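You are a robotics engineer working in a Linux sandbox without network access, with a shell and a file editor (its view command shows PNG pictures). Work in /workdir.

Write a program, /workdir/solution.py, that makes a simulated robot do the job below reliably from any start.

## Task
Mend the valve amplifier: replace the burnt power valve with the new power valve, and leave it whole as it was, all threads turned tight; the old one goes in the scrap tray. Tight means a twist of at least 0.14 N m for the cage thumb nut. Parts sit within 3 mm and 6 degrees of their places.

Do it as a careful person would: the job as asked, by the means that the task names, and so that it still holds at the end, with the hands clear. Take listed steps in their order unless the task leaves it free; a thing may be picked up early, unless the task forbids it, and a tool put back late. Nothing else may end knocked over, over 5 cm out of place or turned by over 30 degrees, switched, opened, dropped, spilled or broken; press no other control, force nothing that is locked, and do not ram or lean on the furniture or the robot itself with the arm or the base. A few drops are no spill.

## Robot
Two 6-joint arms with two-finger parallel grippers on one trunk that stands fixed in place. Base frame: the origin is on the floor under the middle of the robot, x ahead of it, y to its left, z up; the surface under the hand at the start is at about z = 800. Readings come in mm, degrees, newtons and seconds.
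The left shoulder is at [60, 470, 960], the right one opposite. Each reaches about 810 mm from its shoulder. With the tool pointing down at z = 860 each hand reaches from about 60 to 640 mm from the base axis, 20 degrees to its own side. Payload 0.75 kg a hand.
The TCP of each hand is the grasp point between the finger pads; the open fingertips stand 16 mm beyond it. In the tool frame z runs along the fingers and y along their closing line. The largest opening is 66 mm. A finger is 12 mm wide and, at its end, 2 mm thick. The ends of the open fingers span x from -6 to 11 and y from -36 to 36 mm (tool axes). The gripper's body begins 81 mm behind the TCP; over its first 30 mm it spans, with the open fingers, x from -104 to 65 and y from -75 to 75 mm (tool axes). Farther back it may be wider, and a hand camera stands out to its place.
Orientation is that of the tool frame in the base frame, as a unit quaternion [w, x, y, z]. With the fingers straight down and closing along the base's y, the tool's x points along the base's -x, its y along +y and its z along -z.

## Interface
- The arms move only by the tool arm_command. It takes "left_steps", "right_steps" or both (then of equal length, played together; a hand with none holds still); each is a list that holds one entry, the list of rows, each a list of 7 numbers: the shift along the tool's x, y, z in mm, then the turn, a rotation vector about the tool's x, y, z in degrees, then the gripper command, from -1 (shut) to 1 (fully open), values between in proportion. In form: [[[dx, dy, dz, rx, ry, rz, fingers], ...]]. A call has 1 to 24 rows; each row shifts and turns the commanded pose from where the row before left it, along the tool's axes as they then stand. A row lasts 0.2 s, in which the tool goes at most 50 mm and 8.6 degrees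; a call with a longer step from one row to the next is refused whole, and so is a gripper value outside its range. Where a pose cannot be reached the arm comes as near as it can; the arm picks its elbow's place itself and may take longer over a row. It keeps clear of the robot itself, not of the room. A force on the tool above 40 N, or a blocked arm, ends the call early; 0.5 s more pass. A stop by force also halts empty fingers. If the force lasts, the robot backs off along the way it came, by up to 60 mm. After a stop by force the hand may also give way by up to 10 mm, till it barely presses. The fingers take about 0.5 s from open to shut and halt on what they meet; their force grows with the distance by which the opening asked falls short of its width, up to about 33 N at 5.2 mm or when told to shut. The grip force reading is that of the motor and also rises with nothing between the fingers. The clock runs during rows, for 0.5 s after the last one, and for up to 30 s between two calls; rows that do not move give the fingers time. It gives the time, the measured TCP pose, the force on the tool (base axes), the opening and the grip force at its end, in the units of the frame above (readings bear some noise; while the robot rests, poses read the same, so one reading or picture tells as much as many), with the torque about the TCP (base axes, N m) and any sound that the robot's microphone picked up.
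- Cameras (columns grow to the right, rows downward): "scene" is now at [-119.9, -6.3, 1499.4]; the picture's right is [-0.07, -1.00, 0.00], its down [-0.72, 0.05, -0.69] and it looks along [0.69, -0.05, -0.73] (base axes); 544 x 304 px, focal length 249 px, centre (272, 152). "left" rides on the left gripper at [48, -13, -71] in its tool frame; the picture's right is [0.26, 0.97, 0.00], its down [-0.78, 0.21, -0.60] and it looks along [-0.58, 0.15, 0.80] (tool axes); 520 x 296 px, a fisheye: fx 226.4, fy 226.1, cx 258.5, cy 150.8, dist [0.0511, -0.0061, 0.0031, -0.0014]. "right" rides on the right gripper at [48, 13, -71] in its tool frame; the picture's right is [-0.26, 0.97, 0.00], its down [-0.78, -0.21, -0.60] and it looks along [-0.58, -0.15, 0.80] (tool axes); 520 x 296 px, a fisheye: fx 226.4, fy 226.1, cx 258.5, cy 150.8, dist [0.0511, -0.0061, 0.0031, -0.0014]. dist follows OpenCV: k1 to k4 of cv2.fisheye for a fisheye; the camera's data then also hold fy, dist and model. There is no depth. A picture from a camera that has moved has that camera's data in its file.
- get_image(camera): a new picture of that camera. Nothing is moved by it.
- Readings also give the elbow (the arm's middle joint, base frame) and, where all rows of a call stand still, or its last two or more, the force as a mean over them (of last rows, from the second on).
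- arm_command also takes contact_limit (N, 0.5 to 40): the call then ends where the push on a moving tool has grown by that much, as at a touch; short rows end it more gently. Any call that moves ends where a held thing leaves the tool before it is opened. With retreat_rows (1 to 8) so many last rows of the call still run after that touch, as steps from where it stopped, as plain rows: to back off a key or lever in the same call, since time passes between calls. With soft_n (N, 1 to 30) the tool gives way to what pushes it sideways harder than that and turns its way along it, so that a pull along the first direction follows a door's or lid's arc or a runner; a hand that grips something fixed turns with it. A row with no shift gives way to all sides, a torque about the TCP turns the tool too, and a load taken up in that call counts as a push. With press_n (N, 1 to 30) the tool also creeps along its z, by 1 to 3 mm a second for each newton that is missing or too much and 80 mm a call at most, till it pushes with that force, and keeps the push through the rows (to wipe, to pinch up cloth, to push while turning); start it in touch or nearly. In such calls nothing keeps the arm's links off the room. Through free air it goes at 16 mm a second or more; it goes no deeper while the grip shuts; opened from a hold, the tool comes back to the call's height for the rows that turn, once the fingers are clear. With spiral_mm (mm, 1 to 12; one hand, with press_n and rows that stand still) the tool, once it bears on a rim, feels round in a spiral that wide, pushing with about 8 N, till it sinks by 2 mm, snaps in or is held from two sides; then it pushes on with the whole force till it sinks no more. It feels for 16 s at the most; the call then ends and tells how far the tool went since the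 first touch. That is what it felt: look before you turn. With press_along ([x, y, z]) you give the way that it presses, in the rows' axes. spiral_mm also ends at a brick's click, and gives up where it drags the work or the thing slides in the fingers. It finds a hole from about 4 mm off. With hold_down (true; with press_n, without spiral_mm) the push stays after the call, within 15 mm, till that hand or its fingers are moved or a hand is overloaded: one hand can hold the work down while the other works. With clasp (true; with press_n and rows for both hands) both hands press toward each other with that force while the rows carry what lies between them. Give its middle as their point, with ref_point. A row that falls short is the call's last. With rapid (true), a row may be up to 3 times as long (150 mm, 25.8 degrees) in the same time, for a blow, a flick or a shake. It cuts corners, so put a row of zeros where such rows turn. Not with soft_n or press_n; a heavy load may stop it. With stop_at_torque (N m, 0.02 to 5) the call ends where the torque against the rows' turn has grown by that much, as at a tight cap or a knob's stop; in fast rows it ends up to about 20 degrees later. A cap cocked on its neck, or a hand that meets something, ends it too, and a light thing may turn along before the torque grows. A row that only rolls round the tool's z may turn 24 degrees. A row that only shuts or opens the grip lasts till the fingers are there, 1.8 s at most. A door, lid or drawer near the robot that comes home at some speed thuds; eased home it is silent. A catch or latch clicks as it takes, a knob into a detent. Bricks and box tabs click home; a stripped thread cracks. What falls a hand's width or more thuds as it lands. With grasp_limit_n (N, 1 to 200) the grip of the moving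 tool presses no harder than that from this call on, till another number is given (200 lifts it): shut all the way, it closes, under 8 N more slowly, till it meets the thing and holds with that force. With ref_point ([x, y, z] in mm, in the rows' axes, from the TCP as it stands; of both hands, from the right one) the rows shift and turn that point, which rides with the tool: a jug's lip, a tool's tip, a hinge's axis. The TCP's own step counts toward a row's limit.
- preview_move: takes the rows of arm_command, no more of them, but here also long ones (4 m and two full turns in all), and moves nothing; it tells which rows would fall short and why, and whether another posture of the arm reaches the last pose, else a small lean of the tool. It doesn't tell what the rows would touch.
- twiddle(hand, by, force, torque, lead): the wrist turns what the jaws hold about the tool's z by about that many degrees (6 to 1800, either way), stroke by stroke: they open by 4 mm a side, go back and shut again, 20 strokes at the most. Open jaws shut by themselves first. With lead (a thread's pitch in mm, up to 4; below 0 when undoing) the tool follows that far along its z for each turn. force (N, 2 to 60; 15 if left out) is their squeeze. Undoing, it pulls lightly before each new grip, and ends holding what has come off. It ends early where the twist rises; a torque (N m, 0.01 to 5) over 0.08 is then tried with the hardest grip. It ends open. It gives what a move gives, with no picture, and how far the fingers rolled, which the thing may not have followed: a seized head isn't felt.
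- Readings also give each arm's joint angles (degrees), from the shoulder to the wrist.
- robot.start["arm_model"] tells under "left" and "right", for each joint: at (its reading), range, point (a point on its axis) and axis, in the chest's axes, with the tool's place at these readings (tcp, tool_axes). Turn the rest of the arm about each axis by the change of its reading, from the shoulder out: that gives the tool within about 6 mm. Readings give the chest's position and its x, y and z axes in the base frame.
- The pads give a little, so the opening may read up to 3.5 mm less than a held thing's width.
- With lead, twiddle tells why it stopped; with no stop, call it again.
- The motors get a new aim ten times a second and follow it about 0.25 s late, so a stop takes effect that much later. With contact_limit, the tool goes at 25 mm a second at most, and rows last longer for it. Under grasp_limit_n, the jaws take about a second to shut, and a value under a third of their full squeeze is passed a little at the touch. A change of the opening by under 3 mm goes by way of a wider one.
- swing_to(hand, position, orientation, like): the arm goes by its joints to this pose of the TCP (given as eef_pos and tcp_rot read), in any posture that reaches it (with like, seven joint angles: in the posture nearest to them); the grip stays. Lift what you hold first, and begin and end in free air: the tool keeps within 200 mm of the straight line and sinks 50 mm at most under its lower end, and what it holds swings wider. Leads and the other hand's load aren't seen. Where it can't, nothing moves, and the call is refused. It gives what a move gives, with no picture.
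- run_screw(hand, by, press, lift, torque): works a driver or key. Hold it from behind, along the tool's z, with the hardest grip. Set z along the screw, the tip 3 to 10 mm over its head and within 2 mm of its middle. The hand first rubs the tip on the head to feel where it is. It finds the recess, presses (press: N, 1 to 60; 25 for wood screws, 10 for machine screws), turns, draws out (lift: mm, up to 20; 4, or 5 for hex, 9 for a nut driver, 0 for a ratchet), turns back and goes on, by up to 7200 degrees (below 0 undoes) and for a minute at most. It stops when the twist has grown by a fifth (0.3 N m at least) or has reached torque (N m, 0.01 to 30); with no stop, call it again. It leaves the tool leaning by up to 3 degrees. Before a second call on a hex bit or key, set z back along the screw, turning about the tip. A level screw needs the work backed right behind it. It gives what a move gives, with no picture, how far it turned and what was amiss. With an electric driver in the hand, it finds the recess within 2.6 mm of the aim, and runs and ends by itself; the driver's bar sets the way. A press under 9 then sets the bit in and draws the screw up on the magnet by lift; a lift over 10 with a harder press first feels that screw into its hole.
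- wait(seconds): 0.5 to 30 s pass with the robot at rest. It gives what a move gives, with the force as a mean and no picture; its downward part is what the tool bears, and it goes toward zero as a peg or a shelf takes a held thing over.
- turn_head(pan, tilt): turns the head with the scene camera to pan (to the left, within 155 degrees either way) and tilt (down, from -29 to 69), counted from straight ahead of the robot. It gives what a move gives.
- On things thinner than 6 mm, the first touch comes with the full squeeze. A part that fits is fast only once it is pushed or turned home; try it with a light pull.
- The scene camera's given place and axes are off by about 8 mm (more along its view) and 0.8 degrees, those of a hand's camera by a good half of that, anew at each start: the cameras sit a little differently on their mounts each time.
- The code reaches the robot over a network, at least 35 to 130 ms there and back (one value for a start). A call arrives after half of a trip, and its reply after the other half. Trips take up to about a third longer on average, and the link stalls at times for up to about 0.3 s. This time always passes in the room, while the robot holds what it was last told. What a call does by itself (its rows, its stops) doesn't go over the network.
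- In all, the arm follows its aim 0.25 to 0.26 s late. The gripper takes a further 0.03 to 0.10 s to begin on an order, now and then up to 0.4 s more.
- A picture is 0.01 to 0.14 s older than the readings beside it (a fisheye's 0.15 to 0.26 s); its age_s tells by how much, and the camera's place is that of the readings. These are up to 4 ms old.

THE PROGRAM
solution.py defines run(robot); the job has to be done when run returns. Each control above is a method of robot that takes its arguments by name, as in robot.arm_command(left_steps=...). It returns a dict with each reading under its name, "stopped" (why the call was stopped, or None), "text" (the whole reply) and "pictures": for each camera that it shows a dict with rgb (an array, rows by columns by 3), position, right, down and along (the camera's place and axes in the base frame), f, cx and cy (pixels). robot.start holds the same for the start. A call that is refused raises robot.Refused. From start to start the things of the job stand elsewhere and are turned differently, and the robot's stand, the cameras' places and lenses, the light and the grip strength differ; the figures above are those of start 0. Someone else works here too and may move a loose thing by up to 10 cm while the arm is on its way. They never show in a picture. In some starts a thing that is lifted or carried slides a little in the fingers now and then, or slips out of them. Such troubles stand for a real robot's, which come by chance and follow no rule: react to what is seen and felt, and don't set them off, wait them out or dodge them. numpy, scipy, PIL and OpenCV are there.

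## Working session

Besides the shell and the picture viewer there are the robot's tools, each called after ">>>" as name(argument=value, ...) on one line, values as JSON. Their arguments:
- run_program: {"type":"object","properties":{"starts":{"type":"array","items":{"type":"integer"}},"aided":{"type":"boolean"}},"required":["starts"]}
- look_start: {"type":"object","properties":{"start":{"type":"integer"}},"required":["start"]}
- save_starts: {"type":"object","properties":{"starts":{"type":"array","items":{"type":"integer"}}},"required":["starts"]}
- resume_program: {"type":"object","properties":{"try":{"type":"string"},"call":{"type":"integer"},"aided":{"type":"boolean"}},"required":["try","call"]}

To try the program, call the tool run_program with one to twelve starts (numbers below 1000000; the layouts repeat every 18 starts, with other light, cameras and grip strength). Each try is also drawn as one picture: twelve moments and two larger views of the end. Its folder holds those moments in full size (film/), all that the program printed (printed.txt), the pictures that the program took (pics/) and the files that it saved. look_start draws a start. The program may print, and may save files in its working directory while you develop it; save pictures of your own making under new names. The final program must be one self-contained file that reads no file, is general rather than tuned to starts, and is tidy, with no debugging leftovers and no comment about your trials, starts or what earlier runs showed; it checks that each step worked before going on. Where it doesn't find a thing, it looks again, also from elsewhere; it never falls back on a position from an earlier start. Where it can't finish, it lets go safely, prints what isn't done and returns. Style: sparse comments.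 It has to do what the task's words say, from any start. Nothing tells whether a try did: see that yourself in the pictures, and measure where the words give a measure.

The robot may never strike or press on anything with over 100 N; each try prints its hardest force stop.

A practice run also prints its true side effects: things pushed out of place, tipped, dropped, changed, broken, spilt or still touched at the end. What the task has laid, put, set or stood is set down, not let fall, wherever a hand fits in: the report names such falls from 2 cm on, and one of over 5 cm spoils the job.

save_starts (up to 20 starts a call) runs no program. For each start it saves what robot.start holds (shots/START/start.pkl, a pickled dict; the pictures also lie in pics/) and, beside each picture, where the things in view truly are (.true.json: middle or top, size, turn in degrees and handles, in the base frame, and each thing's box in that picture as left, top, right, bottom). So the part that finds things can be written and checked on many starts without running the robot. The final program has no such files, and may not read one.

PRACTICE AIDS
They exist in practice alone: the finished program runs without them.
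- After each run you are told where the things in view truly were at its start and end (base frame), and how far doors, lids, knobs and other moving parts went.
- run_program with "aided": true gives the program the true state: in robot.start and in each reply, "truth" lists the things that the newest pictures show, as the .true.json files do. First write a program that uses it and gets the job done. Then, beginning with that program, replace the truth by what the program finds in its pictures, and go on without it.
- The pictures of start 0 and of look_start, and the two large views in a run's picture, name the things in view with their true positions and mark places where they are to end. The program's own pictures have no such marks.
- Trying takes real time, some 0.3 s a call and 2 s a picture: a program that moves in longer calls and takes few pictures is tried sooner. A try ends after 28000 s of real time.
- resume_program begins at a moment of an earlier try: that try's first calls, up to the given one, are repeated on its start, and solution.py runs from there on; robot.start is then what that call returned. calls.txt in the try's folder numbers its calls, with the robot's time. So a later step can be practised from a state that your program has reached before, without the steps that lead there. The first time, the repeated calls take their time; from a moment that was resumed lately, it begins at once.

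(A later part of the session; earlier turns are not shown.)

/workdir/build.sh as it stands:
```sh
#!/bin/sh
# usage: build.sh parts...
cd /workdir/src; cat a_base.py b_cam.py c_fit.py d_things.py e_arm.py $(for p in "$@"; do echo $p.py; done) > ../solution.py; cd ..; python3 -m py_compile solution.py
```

View /workdir/tmp/a.png

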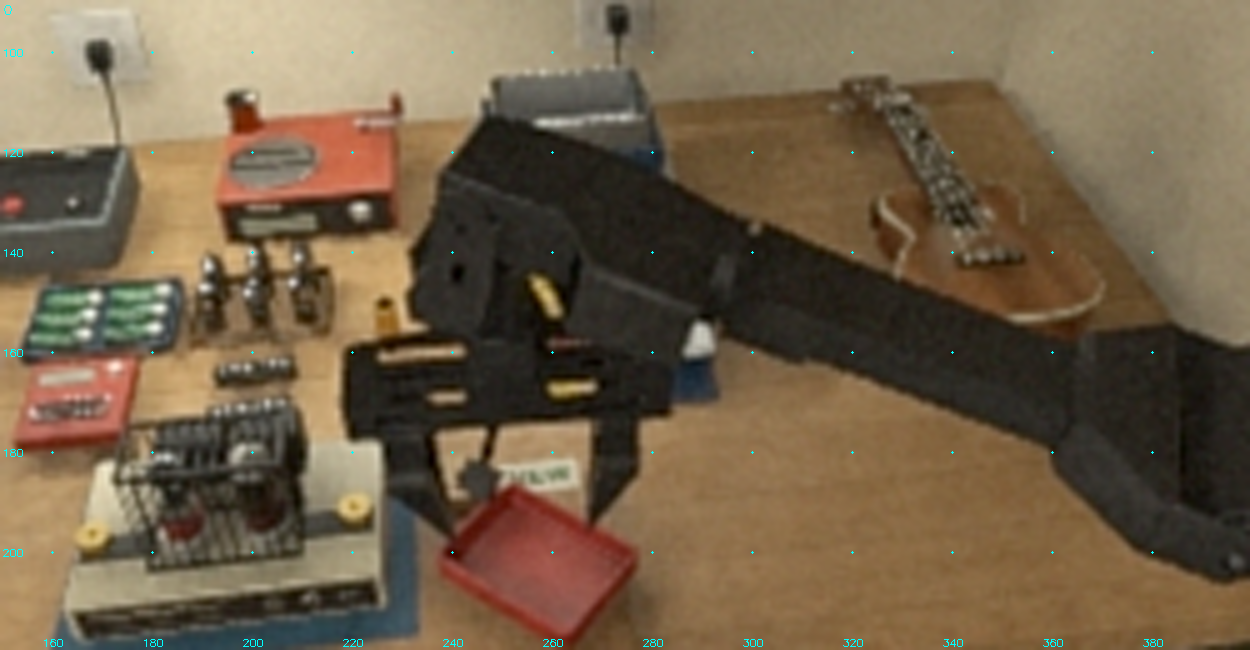

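View /workdir/runs/030_start12/pics/000_scene.png

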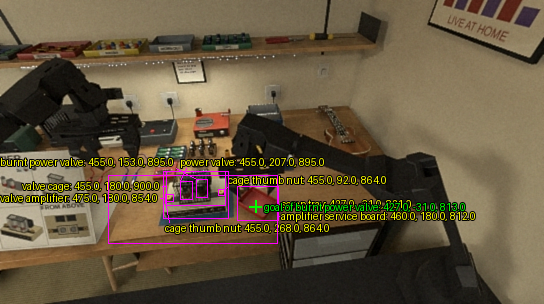

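```bash
cd /workdir && ./build.sh f_bench g_hands h_job x_log && wc -l src/*.py solution.py && cat src/a_base.py src/b_cam.py src/c_fit.py
```

```text
   131 src/a_base.py
    52 src/b_cam.py
   275 src/c_fit.py
   137 src/d_things.py
   170 src/e_arm.py
   247 src/f_bench.py
   177 src/g_hands.py
   276 src/h_job.py
    40 src/x_arm0.py
    20 src/x_common.py
    26 src/x_exp1.py
    12 src/x_exp10.py
    26 src/x_exp11.py
    33 src/x_exp12.py
    19 src/x_exp13.py
    53 src/x_exp2.py
    29 src/x_exp3.py
    36 src/x_exp4.py
    26 src/x_exp5.py
    45 src/x_exp6.py
    43 src/x_exp7.py
    29 src/x_exp8.py
    12 src/x_exp9.py
   117 src/x_log.py
    30 src/x_old_things.py
    13 src/x_peck.py
    27 src/x_survey.py
    24 src/x_survey2.py
  1582 solution.py
  3707 total
import copy
import itertools
from collections import namedtuple
from functools import partial

import cv2
import numpy as np
from scipy import ndimage
from scipy.linalg import block_diag
from scipy.spatial import ConvexHull
from scipy.spatial.transform import Rotation

SIDES = ("left", "right")
DOWN = np.diag([-1.0, 1.0, -1.0])
EX, EY, EZ = np.eye(3)


def unit(v):
    return np.asarray(v, float) / np.linalg.norm(v)


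def rot(axis, degrees):
    return Rotation.from_rotvec(unit(axis) * np.radians(degrees)).as_matrix()


def exp(w):
    return cv2.Rodrigues(np.asarray(w, float))[0]


def log(R):
    return Rotation.from_matrix(R).as_rotvec()


def angle(R):
    return np.degrees(np.linalg.norm(log(R)))


def pose(p=(0, 0, 0), R=None):
    T = np.eye(4)
    T[:3, 3] = p
    if R is not None:
        T[:3, :3] = R
    return T


def spin(degrees, axis=EZ):
    return pose(R=rot(axis, degrees))


def raised(T, mm):
    return pose(EZ * mm) @ T


def backed(T, mm):
    return T @ pose(EZ * -mm)


def inv(T):
    return pose(-T[:3, :3].T @ T[:3, 3], T[:3, :3].T)


def apply(T, points):
    return np.asarray(points, float) @ T[:3, :3].T + T[:3, 3]


def blend(A, B, t):
    return pose(A[:3, 3] + t * (B[:3, 3] - A[:3, 3]), A[:3, :3] @ exp(t * log(A[:3, :3].T @ B[:3, :3])))


def wrap(a):
    return (np.asarray(a) + 180.0) % 360.0 - 180.0


class Kinematics:
    """A yaw joint, two pitch joints and a ball wrist; angles in degrees."""

    UPPER, OFFSET, FORE, TOOL = 300.0, 60.0, 300.0, 199.7

    def __init__(self, model, chest):
        used = [0, 1, 3, 4, 5, 6]
        self.shoulder = np.array(model["point"][1]) + chest
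        self.sign = np.sign(model["axis"][0][2])
        self.low, self.high = np.array(model["range"])[used].T

    def frames(self, q):
        s = self.sign
        R1 = exp(EZ * np.radians(s * q[0]))
        R2 = R1 @ exp(EY * np.radians(q[1]))
        R3 = R2 @ exp(EY * np.radians(q[2]))
        R4 = R3 @ exp(EZ * np.radians(s * q[3]))
        R5 = R4 @ exp(EY * np.radians(q[4]))
        R6 = R5 @ exp(EZ * np.radians(s * q[5]))
        elbow = self.shoulder + R2 @ [self.OFFSET, 0, self.UPPER]
        wrist = elbow + R3[:, 2] * self.FORE
        points = np.array([self.shoulder, self.shoulder, elbow, wrist, wrist, wrist])
        axes = np.array([s * EZ, R1[:, 1], R1[:, 1], s * R3[:, 2], R4[:, 1], s * R5[:, 2]])
        return pose(wrist + R6[:, 2] * self.TOOL, R6), points, axes

    def forward(self, q):
        return self.frames(q)[0]

    def jacobian(self, q):
        T, points, axes = self.frames(q)
        return np.vstack([np.cross(axes, T[:3, 3] - points).T, axes.T])

    def inverse(self, T, near=None):
        """The joint angles for T, in the wrist posture of near; None if out of reach."""
        s = self.sign
        w = T[:3, 3] - T[:3, 2] * self.TOOL - self.shoulder
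        upper, d = np.hypot(self.UPPER, self.OFFSET), np.linalg.norm(w)
        c = (d * d - upper ** 2 - self.FORE ** 2) / (2 * upper * self.FORE)
        if abs(c) >= 1:
            return None
        bend, skew = np.arccos(c), np.arctan2(self.OFFSET, self.UPPER)
        yaw = np.arctan2(w[1], w[0])
        pitch = np.arctan2(np.hypot(w[0], w[1]), w[2]) - np.arctan2(self.FORE * np.sin(bend), upper + self.FORE * c) - skew
        M = (exp(EZ * yaw) @ exp(EY * (pitch + bend + skew))).T @ T[:3, :3]
        a, b, c = np.degrees([np.arctan2(M[1, 2], M[0, 2]), np.arccos(np.clip(M[2, 2], -1, 1)), np.arctan2(M[2, 1], -M[2, 0])])
        first = np.degrees([s * yaw, pitch, bend + skew])
        q, flipped = np.r_[first, s * a, b, s * c], np.r_[first, wrap(s * a + 180), -b, wrap(s * c + 180)]
        if near is None:
            return q
        for option in (q, flipped):
            option[3:] = near[3:] + wrap(option[3:] - near[3:])
        return min((q, flipped), key=lambda option: np.abs(option - near)[3:].sum())

    def margin(self, q):
        """Degrees left to the nearest joint limit or stretched posture."""
        if q is None:
            return -99.0
        return min((q - self.low).min(), (self.high - q).min(), q[2] - 24, abs(q[4]) - 8)


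class View:
    """A picture with its lens; T is the camera's pose (x right, y down, z along)."""

    def __init__(self, picture):
        self.rgb = picture["rgb"].astype(np.float32)
        self.f = np.array([picture["f"], picture.get("fy", picture["f"])])
        self.c = np.array([picture["cx"], picture["cy"]])
        self.dist = np.array(picture["dist"]) if picture.get("model") == "fisheye" else None
        axes = np.array([picture["right"], picture["down"], picture["along"]]).T
        self.T = pose(picture["position"], Rotation.from_matrix(axes).as_matrix())
        self.size = np.array(self.rgb.shape[1::-1])
        self.smooth = cv2.GaussianBlur(self.rgb, (0, 0), 0.7)
        self.light = cv2.GaussianBlur((self.rgb / 255) ** 2.2, (0, 0), 0.6)
        self.tone = tones(self.smooth)
        wood = wood_tone(self.rgb)
        self.cast = np.float32((4.9, 0, 0) if wood is None else wood - (0, 0.3, -0.4))

    def shows(self, pixels):
        inside = ((pixels > 2) & (pixels < self.size - 3)).all(-1)
        return inside if self.dist is None else inside & (((pixels - self.c) ** 2).sum(-1) < (1.1 * self.f[0]) ** 2)

    def bend(self, theta):
        t = theta * theta
        k = self.dist
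        return theta * (1 + t * (k[0] + t * (k[1] + t * (k[2] + t * k[3]))))

    def lens(self, P):
        if self.dist is None:
            return P[..., :2] / np.maximum(P[..., 2:], 1e-6) * self.f + self.c
        r = np.hypot(P[..., 0], P[..., 1]) + 1e-9
        theta = np.arctan2(r, P[..., 2])
        scale = (self.bend(np.minimum(theta, 1.4)) + np.maximum(theta - 1.4, 0)) / r
        return P[..., :2] * scale[..., None] * self.f + self.c

    def project(self, points):
        return self.lens(apply(inv(self.T), points))

    def rays(self, pixels):
        m = (np.asarray(pixels, float) - self.c) / self.f
        r = np.linalg.norm(m, axis=-1, keepdims=True) + 1e-9
        if self.dist is None:
            theta = np.arctan(r)
        else:
            grid = np.linspace(0, 1.45, 400)
            theta = np.interp(r, self.bend(grid), grid)
        return np.concatenate([m / r * np.sin(theta), np.cos(theta)], -1) @ self.T[:3, :3].T

    def on_plane(self, pixels, z):
        d = self.rays(pixels)
        return self.T[:3, 3] + d * ((z - self.T[2, 3]) / np.minimum(d[..., 2:], -1e-3))


# Surface colours as bounds on (log brightness, log red/green, log blue/green), with bare wood at (0, 0.3, -0.4).
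COLOURS = {
    "blue": ((-1.5, -1.2, 0.02), (0.3, -0.14, 0.7)),
    "cream": ((-0.9, -0.08, -0.36), (1.0, 0.16, 0.0)),
    "wood": ((-0.9, 0.17, -0.62), (0.6, 0.5, -0.22)),
    "dark": ((-4.0, -0.1, -0.28), (-0.55, 0.22, 0.3)),
    "grey": ((-2.0, -0.1, -0.3), (1.0, 0.19, 0.2)),
    "brass": ((-1.1, 0.08, -1.5), (0.7, 0.5, -0.55)),
    "red": ((-2.2, 0.62, -0.52), (0.2, 2.0, 0.3)),
    "maroon": ((-2.2, 0.48, -0.4), (-0.5, 0.9, 0.1)),
    "smoke": ((-3.0, 0.1, -0.4), (-0.7, 0.36, 0.1)),
    "white": ((-0.1, -0.05, -0.2), (1.0, 0.14, 0.2)),
}
NAMES = list(COLOURS)
SOFTNESS = np.array([0.2, 0.07, 0.07], np.float32)


def tones(rgb):
    l = np.log(rgb + 12.0)
    return np.stack([l[..., 1], l[..., 0] - l[..., 1], l[..., 2] - l[..., 1]], -1)


def likeness(tone, low, high):
    excess = np.maximum(np.maximum(low - tone, tone - high), 0) / SOFTNESS
    return np.exp(-0.5 * (excess ** 2).sum(-1))


def wood_tone(rgb):
    """The tone of the bench, which fills most of any picture taken downward."""
    t = tones(cv2.blur(rgb, (3, 3))[::2, ::2]).reshape(-1, 3)
    t = t[(t[:, 0] > 4.1) & (t[:, 0] < 5.45) & (t[:, 1] - t[:, 2] > 0.38) & (t[:, 1] < 0.6) & (t[:, 2] > -0.85)]
    return np.median(t, 0) if len(t) > 300 else None


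class Solid:
    """The convex hull of some points, grown by a radius."""

    def __init__(self, points, colour, radius=0.0, weight=1.0):
        self.points, self.colour, self.radius, self.weight = np.array(points, float), colour, radius, weight
        planes = ConvexHull(self.points).equations
        self.planes = planes[np.unique(planes.round(4), axis=0, return_index=True)[1]]

    def at(self, T):
        other = copy.copy(self)
        other.points, other.planes = apply(T, self.points), self.planes @ inv(T)
        return other

    def hit(self, eye, rays):
        gap = self.planes[:, :3] @ eye + self.planes[:, 3] - 0.6 * self.radius
        slope = rays @ self.planes[:, :3].T
        t = -gap / np.where(slope == 0, 1e-12, slope)
        near, far = np.where(slope < 0, t, 0).max(1), np.where(slope >= 0, t, np.inf).min(1)
        return np.where(near < far, near, np.inf)

    def outline(self, eye, step):
        """Points of the silhouette, about step radians apart, and their outward normals."""
        d = self.points - eye
        face = self.planes[np.argmax(self.planes[:, :3] @ eye + self.planes[:, 3]), :3]
        depth = -d @ face
        if depth.min() < 0.5:
            return np.zeros((0, 3)), np.zeros((0, 3))
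        across = np.linalg.svd(face[None])[2][1:]
        a = d[ConvexHull(d @ across.T / depth[:, None]).vertices]
        b = np.roll(a, -1, 0)
        normals = np.cross(a, b)
        arcs = np.arctan2(np.linalg.norm(normals, axis=1), (a * b).sum(1))
        normals /= np.linalg.norm(normals, axis=1, keepdims=True) + 1e-12
        normals *= -np.sign((normals @ d.mean(0)).sum())
        ends = np.cumsum(arcs)
        s = np.arange(step / 2, ends[-1], step)
        k = np.searchsorted(ends, s)
        before, after = s - ends[k] + arcs[k], ends[k] - s
        wa, wb = np.sin(after) / np.linalg.norm(a[k], axis=1), np.sin(before) / np.linalg.norm(b[k], axis=1)
        P = (a[k] * wa[:, None] + b[k] * wb[:, None]) / (wa + wb)[:, None]
        sharp = (normals * np.roll(normals, 1, 0)).sum(1) < 0.8
        keep = ~(sharp[k] & (before < 0.007)) & ~(np.roll(sharp, -1)[k] & (after < 0.007))
        return (eye + P + self.radius * normals[k])[keep], normals[k][keep]


def box(x, y, z, colour=None, radius=0.0, weight=1.0):
    spans = [(a + radius, b - radius) for a, b in (x, y, z)]
    return Solid(list(itertools.product(*spans)), colour, radius, weight)


def ring(r, z, x=0.0, y=0.0, n=24):
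    a = np.arange(n) * 2 * np.pi / n
    return np.c_[x + r * np.cos(a), y + r * np.sin(a), np.full(n, float(z))]


def drum(r, z, colour=None, x=0.0, y=0.0, weight=1.0, n=24):
    return Solid(np.vstack([ring(r, h, x, y, n) for h in z]), colour, 0.0, weight)


def dome(r, z, colour, weight=1.0):
    rings = [ring(r * np.cos(t), z[1] - r + r * np.sin(t), n=16) for t in (0, 0.4, 0.8, 1.15, 1.45)]
    return Solid(np.vstack([ring(r, z[0], n=16)] + rings), colour, 0.0, weight)


def shell(solids, step):
    """Points all over the solids' surfaces."""
    points = [s.points for s in solids]
    for s in solids:
        for corners in s.points[ConvexHull(s.points).simplices]:
            n = int(np.ptp(corners, axis=0).max() / step * 1.5) + 1
            points.append(np.array([(i, j, n - i - j) for i in range(n + 1) for j in range(n + 1 - i)]) @ corners / n)
    points = np.vstack(points)
    first = np.unique((points / step).round(), axis=0, return_index=True)[1]
    return points[np.union1d(first, np.arange(sum(len(s.points) for s in solids)))]


def placed(solids, T):
    return [s.at(T) for s in solids]


def sample(image, pixels):
    flat = pixels.reshape(len(pixels), -1, 2).astype(np.float32)
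    return cv2.remap(image, flat, None, cv2.INTER_LINEAR, borderMode=cv2.BORDER_REPLICATE).reshape(pixels.shape[:-1] + image.shape[2:])


Edges = namedtuple("Edges", "points normals inner outer weight owner")


def visible_edges(view, solids, others, spacing=4.0):
    """Silhouette points of the solids that nothing hides, with the colours on their two sides."""
    eye, pixel = view.T[:3, 3], 1 / view.f[0]
    found = [s.outline(eye, spacing * pixel) if s.weight else (np.zeros((0, 3)),) * 2 for s in solids]
    P, N = (np.vstack(part) for part in zip(*found))
    owner = np.repeat(np.arange(len(solids)), [len(p) for p, _ in found])
    keep = view.shows(view.project(P))
    P, N, owner = P[keep], N[keep], owner[keep]
    distance = np.linalg.norm(P - eye, axis=1)
    rays = (P - eye) / distance[:, None]
    everything, index = solids + others, np.arange(len(P))
    probes = np.vstack([rays - 2 * pixel * N, rays + 2.5 * pixel * N])
    depth = np.array([s.hit(eye, probes) for s in everything]).reshape(len(everything), 2, len(P))
    depth[owner, 0, index] = np.minimum(depth[owner, 0, index], distance) - 0.3
    depth[owner, 1, index] = np.inf
    colours = np.array([NAMES.index(s.colour) if s.colour else -1 for s in everything])
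    behind = depth[:, 1].min(0)
    inner, outer = colours[owner], np.where(np.isfinite(behind), colours[depth[:, 1].argmin(0)], -1)
    keep = (depth[:, 0].argmin(0) == owner) & (behind > distance - 6) & (inner != outer)
    weight = np.array([s.weight for s in solids])[owner]
    return Edges(*(a[keep] for a in (P, N, inner, outer, weight, owner)))


def profiles_3d(view, edges, steps):
    reach = np.linalg.norm(edges.points - view.T[:3, 3], axis=1) / view.f[0]
    return edges.points[:, None] + edges.normals[:, None] * (reach[:, None] * steps)[..., None]


def fits_colours(edges, inside, outside):
    low, high = (np.array([c[i] for c in COLOURS.values()], np.float32)[:, None] for i in (0, 1))
    own, spilt = (likeness(tone, low[edges.inner], high[edges.inner]) for tone in (inside, outside))
    behind, through = (likeness(tone, low[edges.outer], high[edges.outer]) for tone in (outside, inside))
    score = own * (1 - 0.85 * spilt) * np.where(edges.outer[:, None] < 0, 0.7, np.maximum(behind, 0.25))
    # Against the mat an edge shows even in deep shade.
    return np.maximum(score, 0.6 * (edges.outer[:, None] == NAMES.index("blue")) * behind * (1 - through))


def find_edges(view, edges, span):
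    """How many pixels outward each edge really lies, and how well it shows."""
    steps = np.arange(-span - 2.5, span + 2.6, 0.5)
    pixels = view.project(profiles_3d(view, edges, steps))
    colour = sample(view.smooth, pixels)
    tone = tones(colour) - view.cast
    change = np.linalg.norm(colour[:, 6:-4] - colour[:, 4:-6], axis=2)
    level = colour[:, 5:-5].sum(2) / 3 + 25
    peak = np.zeros(change.shape, bool)
    peak[:, 1:-1] = (change[:, 1:-1] >= change[:, :-2]) & (change[:, 1:-1] > change[:, 2:])
    quality = peak * fits_colours(edges, tone[:, :-10], tone[:, 10:]) * np.clip(change / level / 0.12, 0, 1) ** 2
    quality *= view.shows(pixels[:, 5:-5])
    k = np.argmax(quality * np.sqrt(change) * np.exp(-0.5 * (steps[5:-5] / span) ** 2), 1)
    i = np.arange(len(k))
    light = sample(view.light, pixels[i[:, None], k[:, None] + np.arange(11)])
    rise = np.diff(light, axis=1)
    slope = np.maximum((rise * rise[:, 3:7].sum(1, keepdims=True)).sum(2), 0) + 1e-12
    slope = np.maximum(slope - 0.5 * slope.max(1, keepdims=True), 0)
    return steps[5:-5][k] + slope @ np.arange(-2.25, 2.3, 0.5) / slope.sum(1), quality[i, k]


def twist(x, pivot):
    R = exp(x[3:])
    return pose(pivot + x[:3] - R @ pivot, R)


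def edge_rows(view, edges, pivot):
    scale = view.f[0] / np.linalg.norm(edges.points - view.T[:3, 3], axis=1)
    return np.c_[edges.normals, np.cross(edges.points - pivot, edges.normals)] * scale[:, None]


def spread(mm, degrees, R=np.eye(3)):
    """A covariance of small moves, given along the axes R."""
    B = np.kron(np.eye(2), R) * np.r_[np.broadcast_to(mm, 3), np.radians(np.broadcast_to(degrees, 3))]
    return B @ B.T


def move_about(D, pivot):
    return np.r_[apply(D, pivot) - pivot, log(D[:3, :3])]


Fit = namedtuple("Fit", "T share count total cov")


def fit(scenes, solids, T0, pivot, prior, spans=(8, 5, 3, 2.5), start=None):
    """Moves the solids from the pose T0 onto their edges in the scenes, each a view with the other solids in it."""
    stiffness = np.linalg.inv(prior)
    x = np.zeros(6) if start is None else move_about(start @ inv(T0), pivot)
    for span in spans:
        body = placed(solids, twist(x, pivot) @ T0)
        rows = []
        for view, others in scenes:
            edges = visible_edges(view, body, others)
            if len(edges.points):
                rows.append(np.c_[edge_rows(view, edges, pivot + x[:3]), np.array(find_edges(view, edges, span)).T, edges.weight])
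        if not rows:
            return Fit(T0, 0.0, 0, 0, prior)
        rows = np.vstack(rows)
        # Close up, a pixel is finer than the shapes are known.
        grain = np.maximum(0.6 * np.linalg.norm(rows[:, :3], axis=1), 1)
        J, offset, quality, weight = rows[:, :6] / grain[:, None], rows[:, 6] / grain, rows[:, 7], rows[:, 8]
        step = np.zeros(6)
        for width in np.geomspace(span, max(0.5, span / 6), 6):
            w = weight * quality / (1 + ((offset - J @ step) / width) ** 2) ** 2 / max(1.0, span / 3) ** 2
            H = J.T @ (J * w[:, None]) + stiffness
            step = np.linalg.solve(H, J.T @ (w * offset) - stiffness @ x)
        x = np.r_[x[:3] + step[:3], log(exp(step[3:]) @ exp(x[3:]))]
    good = (np.abs(offset - J @ step) < 1.0) & (quality > 0.2)
    return Fit(twist(x, pivot) @ T0, np.average(good, weights=weight), int(good.sum()), len(good), np.linalg.inv(H))


def best_move(view, solids, others, moves, pivot, gap=2.5, spacing=8.0):
    """Of many small moves about the pivot, the one that best lays the solids' edges on their colours."""
    edges = visible_edges(view, solids, others, spacing)
    if len(edges.points) < 6:
        return np.eye(4), 0.0
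    scores = []
    for chunk in np.array_split(moves, len(moves) // 1000 + 1):
        turn = view.T[:3, :3].T @ Rotation.from_rotvec(chunk[:, 3:]).as_matrix()
        shift = apply(inv(view.T), pivot + chunk[:, :3])
        points = profiles_3d(view, edges, np.array([-gap, gap])) - pivot
        inside, outside = (view.lens(np.einsum("kij,nj->nki", turn, points[:, s]) + shift) for s in (0, 1))
        score = fits_colours(edges, *(sample(view.tone, p) - view.cast for p in (inside, outside)))
        scores.append(edges.weight @ (score * view.shows(inside)) / (edges.weight.sum() + 2))
    scores = np.concatenate(scores)
    return twist(moves[scores.argmax()], pivot), scores.max()


def resemblance(view, solids, others):
    """How well the picture's colours fill the solids, and how little the first one's colour spills round it."""
    corners, eye = view.project(np.vstack([s.points for s in solids])), view.T[:3, 3]
    low, high = corners.min(0), corners.max(0)
    rim = 0.15 * np.ptp(view.project(solids[0].points), axis=0).max() + 2
    pixels = np.stack(np.meshgrid(*np.linspace(low - rim, high + rim, 48).T), -1).reshape(-1, 2)
    rays, tone = view.rays(pixels), sample(view.tone, pixels[:, None])[:, 0] - view.cast
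    depth = np.array([s.hit(eye, rays) for s in solids])
    owner = np.where(np.isfinite(depth.min(0)), depth.argmin(0), -1)
    clear = view.shows(pixels)
    for other in others:
        front = other.hit(eye, rays)
        clear &= ~np.where(owner < 0, np.isfinite(front) & (other.colour == solids[0].colour), front < depth.min(0) - 8)
    fill = [likeness(tone, *np.float32(COLOURS[s.colour])) for s in solids]
    own = clear & (owner == 0)
    spilt = fill[0][clear & (owner < 0)].sum()
    score = fill[0][own].sum() / (own.sum() + spilt + 0.3 * (~clear & (owner == 0)).sum() + 1)
    rest = [fill[k][clear & (owner == k)] for k in range(1, len(solids))]
    return score * (sum(part.sum() for part in rest) + 4) / (sum(map(len, rest)) + 8) if rest else score ** 2


def lattice(spans, steps, R=np.eye(3)):
    """Moves on a grid: three shifts in mm and three turns in degrees, along the axes R."""
    axes = [np.arange(-(a // b), a // b + 1) * b if a else [0.0] for a, b in zip(spans, steps)]
    grid = np.array(list(itertools.product(*axes)), float)
    return np.c_[grid[:, :3] @ R.T, np.radians(grid[:, 3:]) @ R.T]
```

```bash
cd /workdir && cat src/d_things.py src/e_arm.py
```

```text
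# Sizes in mm. The bench's frame has its origin on the floor under the cage, and its y along the row of valves.
BENCH, BOARD, DECK, FOOT, SEAT = 800.0, 808.3, 852.7, 856.7, 855.5
STUDS, SOCKETS = (-88.0, 88.0), (-27.0, 27.0)
TIP, PAD = 16.4, 3.3
RISE = 0.06
SEARCH = [(x, y, BOARD) for x, y in ((-10, -220), (160, -180), (-90, -60), (-80, 90), (0, 200), (170, 0), (170, 160), (30, -380))]
OFFSETS = [(0, 0), (0, 0), (1.7, 0), (-1.7, 0), (0, 1.5), (0, -1.5), (3.4, 0), (-3.4, 0), (2, 2), (-2, -2), (2, -2), (-2, 2)]

GROUND = [box((-105, 115), (-270, 270), (BENCH, BOARD), "wood", weight=0),
          box((-130, 500), (-700, 700), (BENCH - 20, BENCH), weight=0)]
MAT = box((-70.3, 105.3), (-125.2, 125.2), (BOARD, BOARD + 0.5), "blue")
HOLDER = box((38, 82), (-182, -138), (BOARD, 825), "wood", weight=0)
# The leaflet, the punch, and the odds and ends behind the board.
KEEP_OUT = [box((-95, 105), (288, 620), (BENCH, 1068)), box((135, 310), (-365, -295), (BENCH, 895)),
            box((145, 500), (-30, 400), (BENCH, 830)), box((162, 188), (-142, -68), (BENCH, 813)),
            box((230, 500), (-130, 400), (BENCH, 852))]
# The robot's own platform and the arms' bases, in the base frame.
BODY = [box((-300, 184), (-620, 620), (700, 843))] + [drum(r, (800, z), None, 60, y, n=8) for r, z in ((115, 915), (75, 1000)) for y in (-470, 470)]
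CHASSIS = [box((-45.9, 86), (-104.7, 104.7), (812.7, DECK), "cream", 2.7), box((-46.7, -45.7), (-99.9, 99.9), (814.7, 848), "dark"),
           box((46, 82.2), (3.9, 52.2), (DECK, 898.9), "dark", 6.8), box((46, 82.2), (-52.2, -3.9), (DECK, 898.9), "dark", 6.8)]
FITTINGS = [drum(17, (850, SEAT + 11.3), "cream", 0, y, n=12) for y in SOCKETS] + [drum(2, (850, 862), None, 0, y, n=4) for y in STUDS]


def fingers(opening):
    solids = []
    for s in (-1, 1):
        def side(points):
            return (np.array(points, float) + (0, opening / 2, 0)) * (1, s, 1)
        blade = [(x, y, TIP) for x in (-1.6, 8.2) for y in (0, 1.6)] + [(x, y, -53.1) for x in (-26.4, 22.7) for y in (6.8, 29.7)]
        knuckle = np.vstack([ring(9.7, y, 17.6, -49.8, 32) for y in (6.8, 25.5)])[:, [0, 2, 1]]
        slide = [(x, y, z) for x, z in ((25.3, -80), (25.3, -53), (-24, -44), (-24, -80)) for y in (5.8, 27.5)]
        solids += [Solid(side(blade), "dark"), Solid(side(knuckle), "dark", weight=0.5), Solid(side(slide), "dark", weight=0)]
    return solids


JAWS = shell(fingers(20)[::3] + fingers(20)[2::3], 8)
PALM = shell([box((-40, 35), (-75, 75), (-140, -81)), box((-104, -30), (-26, 26), (-135, -81)),
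              box((30, 66), (-25, 25), (-111, -66)), drum(35, (-200, -140), n=8)], 14)

# solids: what shows, the most telling first. hulls: the room that it takes. rests: how it can lie on a flat surface.
# turns: the turns about its z that leave it the same. grips: poses of the tool on it, each with a cost.
# width, opening and force: of the fingers that take it. rise: how far it must go up to come free.
Shape = namedtuple("Shape", "solids hulls rests turns grips width opening force rise", defaults=[[], 0, 0, 0, 0])


def grip_at(z, lean, roll=0, depth=0):
    """The tool leaning over a thing's axis, with the camera lowered for a positive lean."""
    return pose(EZ * z, rot(EZ, roll) @ rot(EY, -lean) @ DOWN) @ pose((-PAD, 0, -depth))


def frames():
    bars = []
    for z, s in itertools.product(((0, 6), (88.1, 93.9)), (-1, 1)):
        bars += [box(sorted((s * 26, s * 23)), (-52, 52), z, "dark"), box((-26, 26), sorted((s * 52, s * 49)), z, "dark")]
    return bars


AMPLIFIER = Shape(CHASSIS, CHASSIS + FITTINGS, [pose(EZ * -BOARD)], [0])
FEET = [box((-11, 11), y, (0, 3.9), "dark") for y in ((-100, -51), (51, 100))]
CAGE = Shape(frames() + FEET, [box((-25.8, 25.8), (-51.8, 51.8), (0, 93.9), "dark")] + FEET, [pose()], [0],
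             [(grip_at(84, lean, roll), abs(lean + 8) / 30) for lean in (-30, -15, 0, 15, 30) for roll in (-90, 90)], 51.1, 66, 200, 95)
NUT = Shape([drum(10.7, (4.1, 14.2), "brass")], [drum(11, (0, 14.2), "brass", n=12)], [pose()], range(0, 360, 15),
            [(pose(EZ * 21.6, DOWN), 0)], 20.6, 33, 200, 25)
VALVE = Shape([drum(14.8, (11.6, 29.4), "red"), drum(3.4, (0.5, 11.6), "dark", n=12), drum(11.3, (34.5, 35), "grey", weight=0.5),
               drum(7, (35, 62), "grey", weight=0.2, n=12), dome(12.6, (62, 79.5), "grey", 0.2)],
              [drum(15, (11, 30), n=12), drum(13.4, (30, 79), n=8), drum(3.6, (0, 11), n=6)],
              [pose(), pose((0, 0, 14.3), rot(EY, 92)) @ pose((0, 0, -39.5))], np.arange(0, 360, 7.5),
              [(grip_at(z, lean, depth=depth), abs(lean - 45) / 60 + abs(z - 50) / 25 + (depth - 6) / 12)
               for z in (42, 50, 60) for depth in (6, 11) for lean in range(-140, 141, 10)], 25.9, 35, 20, 35)
BURNT = VALVE._replace(solids=[drum(14.8, (11.6, 29.4), "maroon"), VALVE.solids[1], drum(12.8, (29.4, 65.7), "smoke", weight=0.3),
                               dome(13.6, (65.7, 80.2), "grey", 0.5)])
TRAY = Shape([box((-60, 60), (-45, 45), (0, 25), "red", 3)],
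             [box((-60, 60), (-45, 45), (0, 4), "red")] + [box(x, (-45, 45), (0, 25), "red") for x in ((-60, -55), (55, 60))] +
             [box((-60, 60), y, (0, 25), "red") for y in ((-45, -40), (40, 45))], [pose()], [0, 180])
WHOLE = [MAT] + CHASSIS + placed(CAGE.hulls, pose(EZ * DECK)) + [s.at(pose((0, y, FOOT))) for y in STUDS for s in NUT.solids]


def find_board(view):
    """Where the board with the whole amplifier stands before the robot, or None."""
    moves, trials = lattice((50, 50, 0, 0, 0, 10), (10, 10, 1, 1, 1, 5)), []
    for x, y, yaw in itertools.product(range(300, 601, 100), range(-300, 301, 100), (-25, 0, 25)):
        T = pose((x, y, 0), rot(EZ, yaw))
        move, score = best_move(view, placed(WHOLE, T), [], moves, T[:3, 3], 2.0, 5.0)
        trials.append((score, move @ T))
    found = [fit([(view, [])], WHOLE, T, apply(T, EZ * DECK), spread((8, 8, 1), (0.3, 0.3, 5)), (4, 3, 2.5))
             for _, T in sorted(trials, key=lambda trial: -trial[0])[:5]]
    best = max(found, key=lambda f: f.count)
    return best.T if best.count > 30 and best.share > 0.45 else None


def sightings(view, shape, others, level):
    """Where the shape may rest in a view, best first, starting from the patches of its main colour."""
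    key, eye = shape.solids[0], view.T[:3, 3]
    centre, size = key.points.mean(0), np.ptp(key.points, axis=0).max() + 2 * key.radius
    mask = likeness(view.tone - view.cast, *np.float32(COLOURS[key.colour])) > 0.5
    pixels = np.argwhere(mask)[:, ::-1]
    rays = view.rays(pixels)
    for solid in others:
        if solid.colour == key.colour:
            mask[tuple(pixels[np.isfinite(solid.hit(eye, rays))].T[::-1])] = False
    _, _, stats, middles = cv2.connectedComponentsWithStats(mask.astype(np.uint8))
    found = []
    for area, pixel in zip(stats[1:, 4], middles[1:]):
        trials = []
        for rest in shape.rests:
            rest = pose(-apply(rest, centre) * (1, 1, 0)) @ rest
            height = apply(rest, centre)[2]
            point = next(p for z in (DECK, BOARD, BENCH) if level(p := view.on_plane(pixel, z + height)) >= z)
            grain = np.linalg.norm(point - eye) / view.f[0]
            if not 0.06 < area * (grain / size) ** 2 < 1.6 or area < 12 or grain > 4.5:
                continue
            upright = len(shape.turns) > 2 and abs(rest[2, 2]) > 0.99
            step = max(2 * grain, size / 20)
            moves = lattice((0.3 * size, 0.3 * size, 0, 0, 0, 0 if upright else 7), (step, step, 1, 1, 1, 7))
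            for yaw in [0] if upright else range(0, 360 // min(len(shape.turns), 2) if size > 50 else 360, 20):
                T = pose(point - EZ * height, rot(EZ, yaw)) @ rest
                move, score = best_move(view, placed(shape.solids, T), others, moves, point, 2.5, max(3, size / grain / 12))
                trials.append((score, move @ T))
        for score, T in sorted(trials, key=lambda trial: -trial[0])[:4]:
            if score > 0.15:
                T = refine([(view, others)], shape, T).T
                found.append((resemblance(view, placed(shape.solids, T), others), T))
    return sorted(found, key=lambda sighting: -sighting[0])


def refine(scenes, shape, T, mm=4.0, height=3.0):
    """Fits a resting thing. Only a lying one can be out of level."""
    if abs(T[2, 2]) < 0.7:
        prior = spread((mm, mm, height), (1.6 * height, 1.6 * height, 2 * mm))
        axis = np.r_[0, 0, 0, T[:3, 2]]
        flat = np.eye(6) - 0.99 * np.outer(axis, axis)
        prior = flat @ prior @ flat
    else:
        prior = spread((mm, mm, 0.1), (0.03, 0.03, 0.03 if len(shape.turns) > 2 else 1.5 * mm))
    return fit(scenes, shape.solids, T, apply(T, shape.solids[0].points.mean(0)), prior, (6, 4, 3, 2.5))


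class Trouble(Exception):
    """Something went wrong that is worth another try."""


class Lost(Exception):
    """The job can't be finished."""


def quaternion(R):
    return [float(v) for v in np.roll(Rotation.from_matrix(R).as_quat(), 1)]


def apart(A, B):
    return np.linalg.norm(A[:3, 3] - B[:3, 3]), angle(A[:3, :3].T @ B[:3, :3])


class Arm:
    """Moves one hand in the bench's frame, once it has learnt from its camera where the hand truly is."""

    # The doubt about what has to be learnt: the joints' zeros, the arm's stand and the camera's mount.
    DOUBT = block_diag(np.diag(np.square([1, 0.5, 0.5, 3.5, 2, 3])), spread((15, 15, 3), (0.2, 0.2, 2)), spread(5, 0.5))

    def __init__(self, robot, side):
        self.robot, self.side = robot, side
        self.kin = Kinematics(robot.start["arm_model"][side], np.array(robot.start["chest position"]))
        self.heard = ""
        self.read(robot.start)
        self.nominal_mount = inv(self.kin.forward(self.q)) @ View(robot.start["pictures"][side]).T
        self.nominal_stand = np.eye(4)
        self.errors, self.cov = np.zeros(18), self.DOUBT
        self.sag = np.array([0, 0.2, 0.2, 0, 0, 0])
        self.command, self.jaws = self.kin.forward(self.q), 1.0
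        self.home = self.kin.inverse(pose((215, np.sign(self.kin.shoulder[1]) * 370, 1120), DOWN))

    def read(self, reply):
        get = lambda name: np.array(reply[f"{self.side}_{name}"])
        T = pose(get("eef_pos"), Rotation.from_quat(np.roll(get("tcp_rot"), -1)).as_matrix())
        # The pose and the joint angles are both rounded; together they tell more than either.
        q, weights = get("joint angles")[[0, 1, 3, 4, 5, 6]], np.repeat([1 / 0.3, 1 / np.radians(0.06)], 3)
        J, F = self.kin.jacobian(q) * np.radians(0.03) * weights[:, None], self.kin.forward(q)
        self.q = q + 0.03 * np.linalg.solve(J.T @ J + np.eye(6), J.T @ (weights * move_about(T @ inv(F), F[:3, 3])))
        self.force, self.torque, self.opening = get("wrist_force"), get("torque"), float(get("opening"))
        self.reply, self.heard = reply, self.heard + str(reply.get("heard") or "")

    def stand(self, errors):
        return twist(errors[6:12], EZ * DECK) @ self.nominal_stand

    def mount(self, errors):
        return twist(errors[12:], self.nominal_mount[:3, 3]) @ self.nominal_mount

    def place(self, q, errors=None):
        errors = self.errors if errors is None else errors
        return self.stand(errors) @ self.kin.forward(q + errors[:6])

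    @property
    def tool(self):
        return self.place(self.q)

    @property
    def out(self):
        return np.abs(self.q - self.home)[:3].max() > 5

    def joints(self, T, near=None):
        zero = self.errors[:6]
        q = self.kin.inverse(inv(self.stand(self.errors)) @ T, None if near is None else near + zero)
        return None if q is None else q - zero

    def aim(self, point, distance, R):
        """The pose of the tool, turned by R, whose camera has the point straight ahead."""
        return pose(point - R @ (self.nominal_mount[:3, 3] + distance * self.nominal_mount[:3, 2]), R)

    def swing(self, q):
        """Goes by the joints, after which the commanded pose is known exactly."""
        T = self.kin.forward(q)
        self.read(self.robot.swing_to(hand=self.side, position=T[:3, 3].tolist(), orientation=quaternion(T[:3, :3]),
                                      like=np.insert(q, 2, 0.0).tolist()))
        self.command = T

    def settle(self):
        self.read(self.robot.wait(seconds=0.5))
        if self.command is None:
            self.swing(self.q - self.sag)

    def send(self, commands, jaws=None, **options):
        """Plays commanded poses as rows."""
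        rows, at = [], self.command
        for T, grip in zip(commands, jaws or [self.jaws] * len(commands)):
            mm, degrees = apart(at, T)
            roll = mm < 1e-3 and at[:3, 2] @ T[:3, 2] > 1 - 1e-10
            count = max(1, int(np.ceil(max(mm / 48, degrees / (23 if roll else 8.3)))))
            for P in [blend(at, T, (i + 1) / count) for i in range(count)]:
                D = inv(at) @ P
                rows.append((np.r_[D[:3, 3], np.degrees(log(D[:3, :3])), grip].round(4).tolist(), P))
                at = P
        for k in range(0, len(rows), 24):
            part = rows[k:k + 24]
            self.read(self.robot.arm_command(**{self.side + "_steps": [[row for row, _ in part]]}, **options))
            self.command, self.jaws = part[-1][1], part[-1][0][6]
            if self.reply["stopped"] or "out of reach" in self.reply["text"]:
                self.command = None
                raise Trouble(f"the {self.side} hand was stopped: {self.reply['stopped'] or 'out of reach'}")

    def follow(self, path, free=True):
        """Follows joint angles. A joint rests at its command plus its sag, less its friction, which grows with the load."""
        friction = (0.16, 0.3, 0.27, 0.11, 0.15, 0.14) + np.abs(self.sag) * (0, 0.55, 0.3, 0, 0, 0)
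        way, last, commands = np.zeros(6), self.q, []
        for q in path:
            way, last = np.clip(way + (q - last) / 0.06, -1, 1), q
            commands.append(self.kin.forward(q - self.sag + way * friction))
        self.send(commands + commands[-1:] + ([commands[-1], self.kin.forward(last - self.sag)] if free else []))
        if free:
            self.sag = self.sag + (0.6 if len(path) > 1 else 0.4) * np.clip(self.q - last, -1.5, 1.5) * np.abs(way)

    def line(self, goal, step=25.0):
        start, q, path = self.tool, self.q, []
        mm, degrees = apart(start, goal)
        count = max(1, int(np.ceil(max(mm / step, degrees / 6))))
        for t in np.r_[0.3, 1:count, count - 0.3, count] / count if count > 1 else (0.3, 0.7, 1):
            q = self.joints(blend(start, goal, t), q)
            if self.kin.margin(q) < min(0, self.kin.margin(self.q) - 1):
                raise Trouble(f"the {self.side} arm can't reach there")
            path.append(q)
        return path

    def move(self, goal, step=25.0, within=None):
        """Goes straight through free air, and on request corrects until it is within so many mm to the sides."""
        self.follow(self.line(goal, step))
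        for _ in range(10 if within else 0):
            if max(np.linalg.norm((self.tool - goal)[:3, 3] * (1, 1, 0.45)), apart(self.tool, goal)[1]) < within:
                break
            self.follow(self.line(goal)[-1:])

    def grip(self, opening, **options):
        self.send([self.command] * 2, [float(np.clip(opening / 33 - 1, -1, 1))] * 2, **options)

    def lean_on(self, goal, step=4.0):
        """Heads for a goal that may lie a little beyond a touch."""
        self.follow(self.line(goal, step), free=False)

    def picture(self):
        view = View(self.robot.get_image(camera=self.side)["pictures"][self.side])
        view.q, view.T, view.hand = self.q, self.tool @ self.mount(self.errors), placed(fingers(self.opening), self.tool)
        return view

    def learn(self, camera, view, solids, others, moves, least):
        """A Kalman update of the errors, where camera(errors) is the view's pose in the frame of the solids."""
        C = view.T = camera(self.errors)
        eye, J = C[:3, 3], np.zeros((6, 18))
        for i in range(18):
            J[:, i] = move_about(camera(self.errors + 1e-4 * np.eye(18)[i]) @ inv(C), eye) / 1e-4
        S = J @ self.cov @ J.T + spread(0.1, 0.03)
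        start = best_move(view, solids, others, lattice(*moves, C[:3, :3]), eye, 3.5)[0] if moves else None
        found = fit([(view, others)], solids, np.eye(4), eye, S, (8, 8, 5, 3, 2.5) if moves else (4, 3, 2.5), start)
        if found.count < least or found.share < 0.55:
            return False
        K = self.cov @ J.T @ np.linalg.inv(S)
        self.errors = self.errors - K @ move_about(found.T, eye)
        self.cov = self.cov - K @ (S - found.cov) @ K.T
        return True

    def learn_fingers(self, view):
        """The open fingers show where the camera sits on the hand."""
        return self.learn(self.mount, view, fingers(self.opening), [], ((10.5, 10.5, 15, 0, 0, 0), (1.5, 1.5, 3, 1, 1, 1)), 80)

    def learn_amplifier(self, view, degrees=0):
        camera = lambda errors: self.place(view.q, errors) @ self.mount(errors)
        moves = degrees and ((0, 0, 0, degrees, degrees, 0.7 * degrees), (1, 1, 1, 0.9, 0.9, 2))
        return self.learn(camera, view, WHOLE, GROUND + placed(fingers(self.opening), self.place(view.q)), moves, 120)
```

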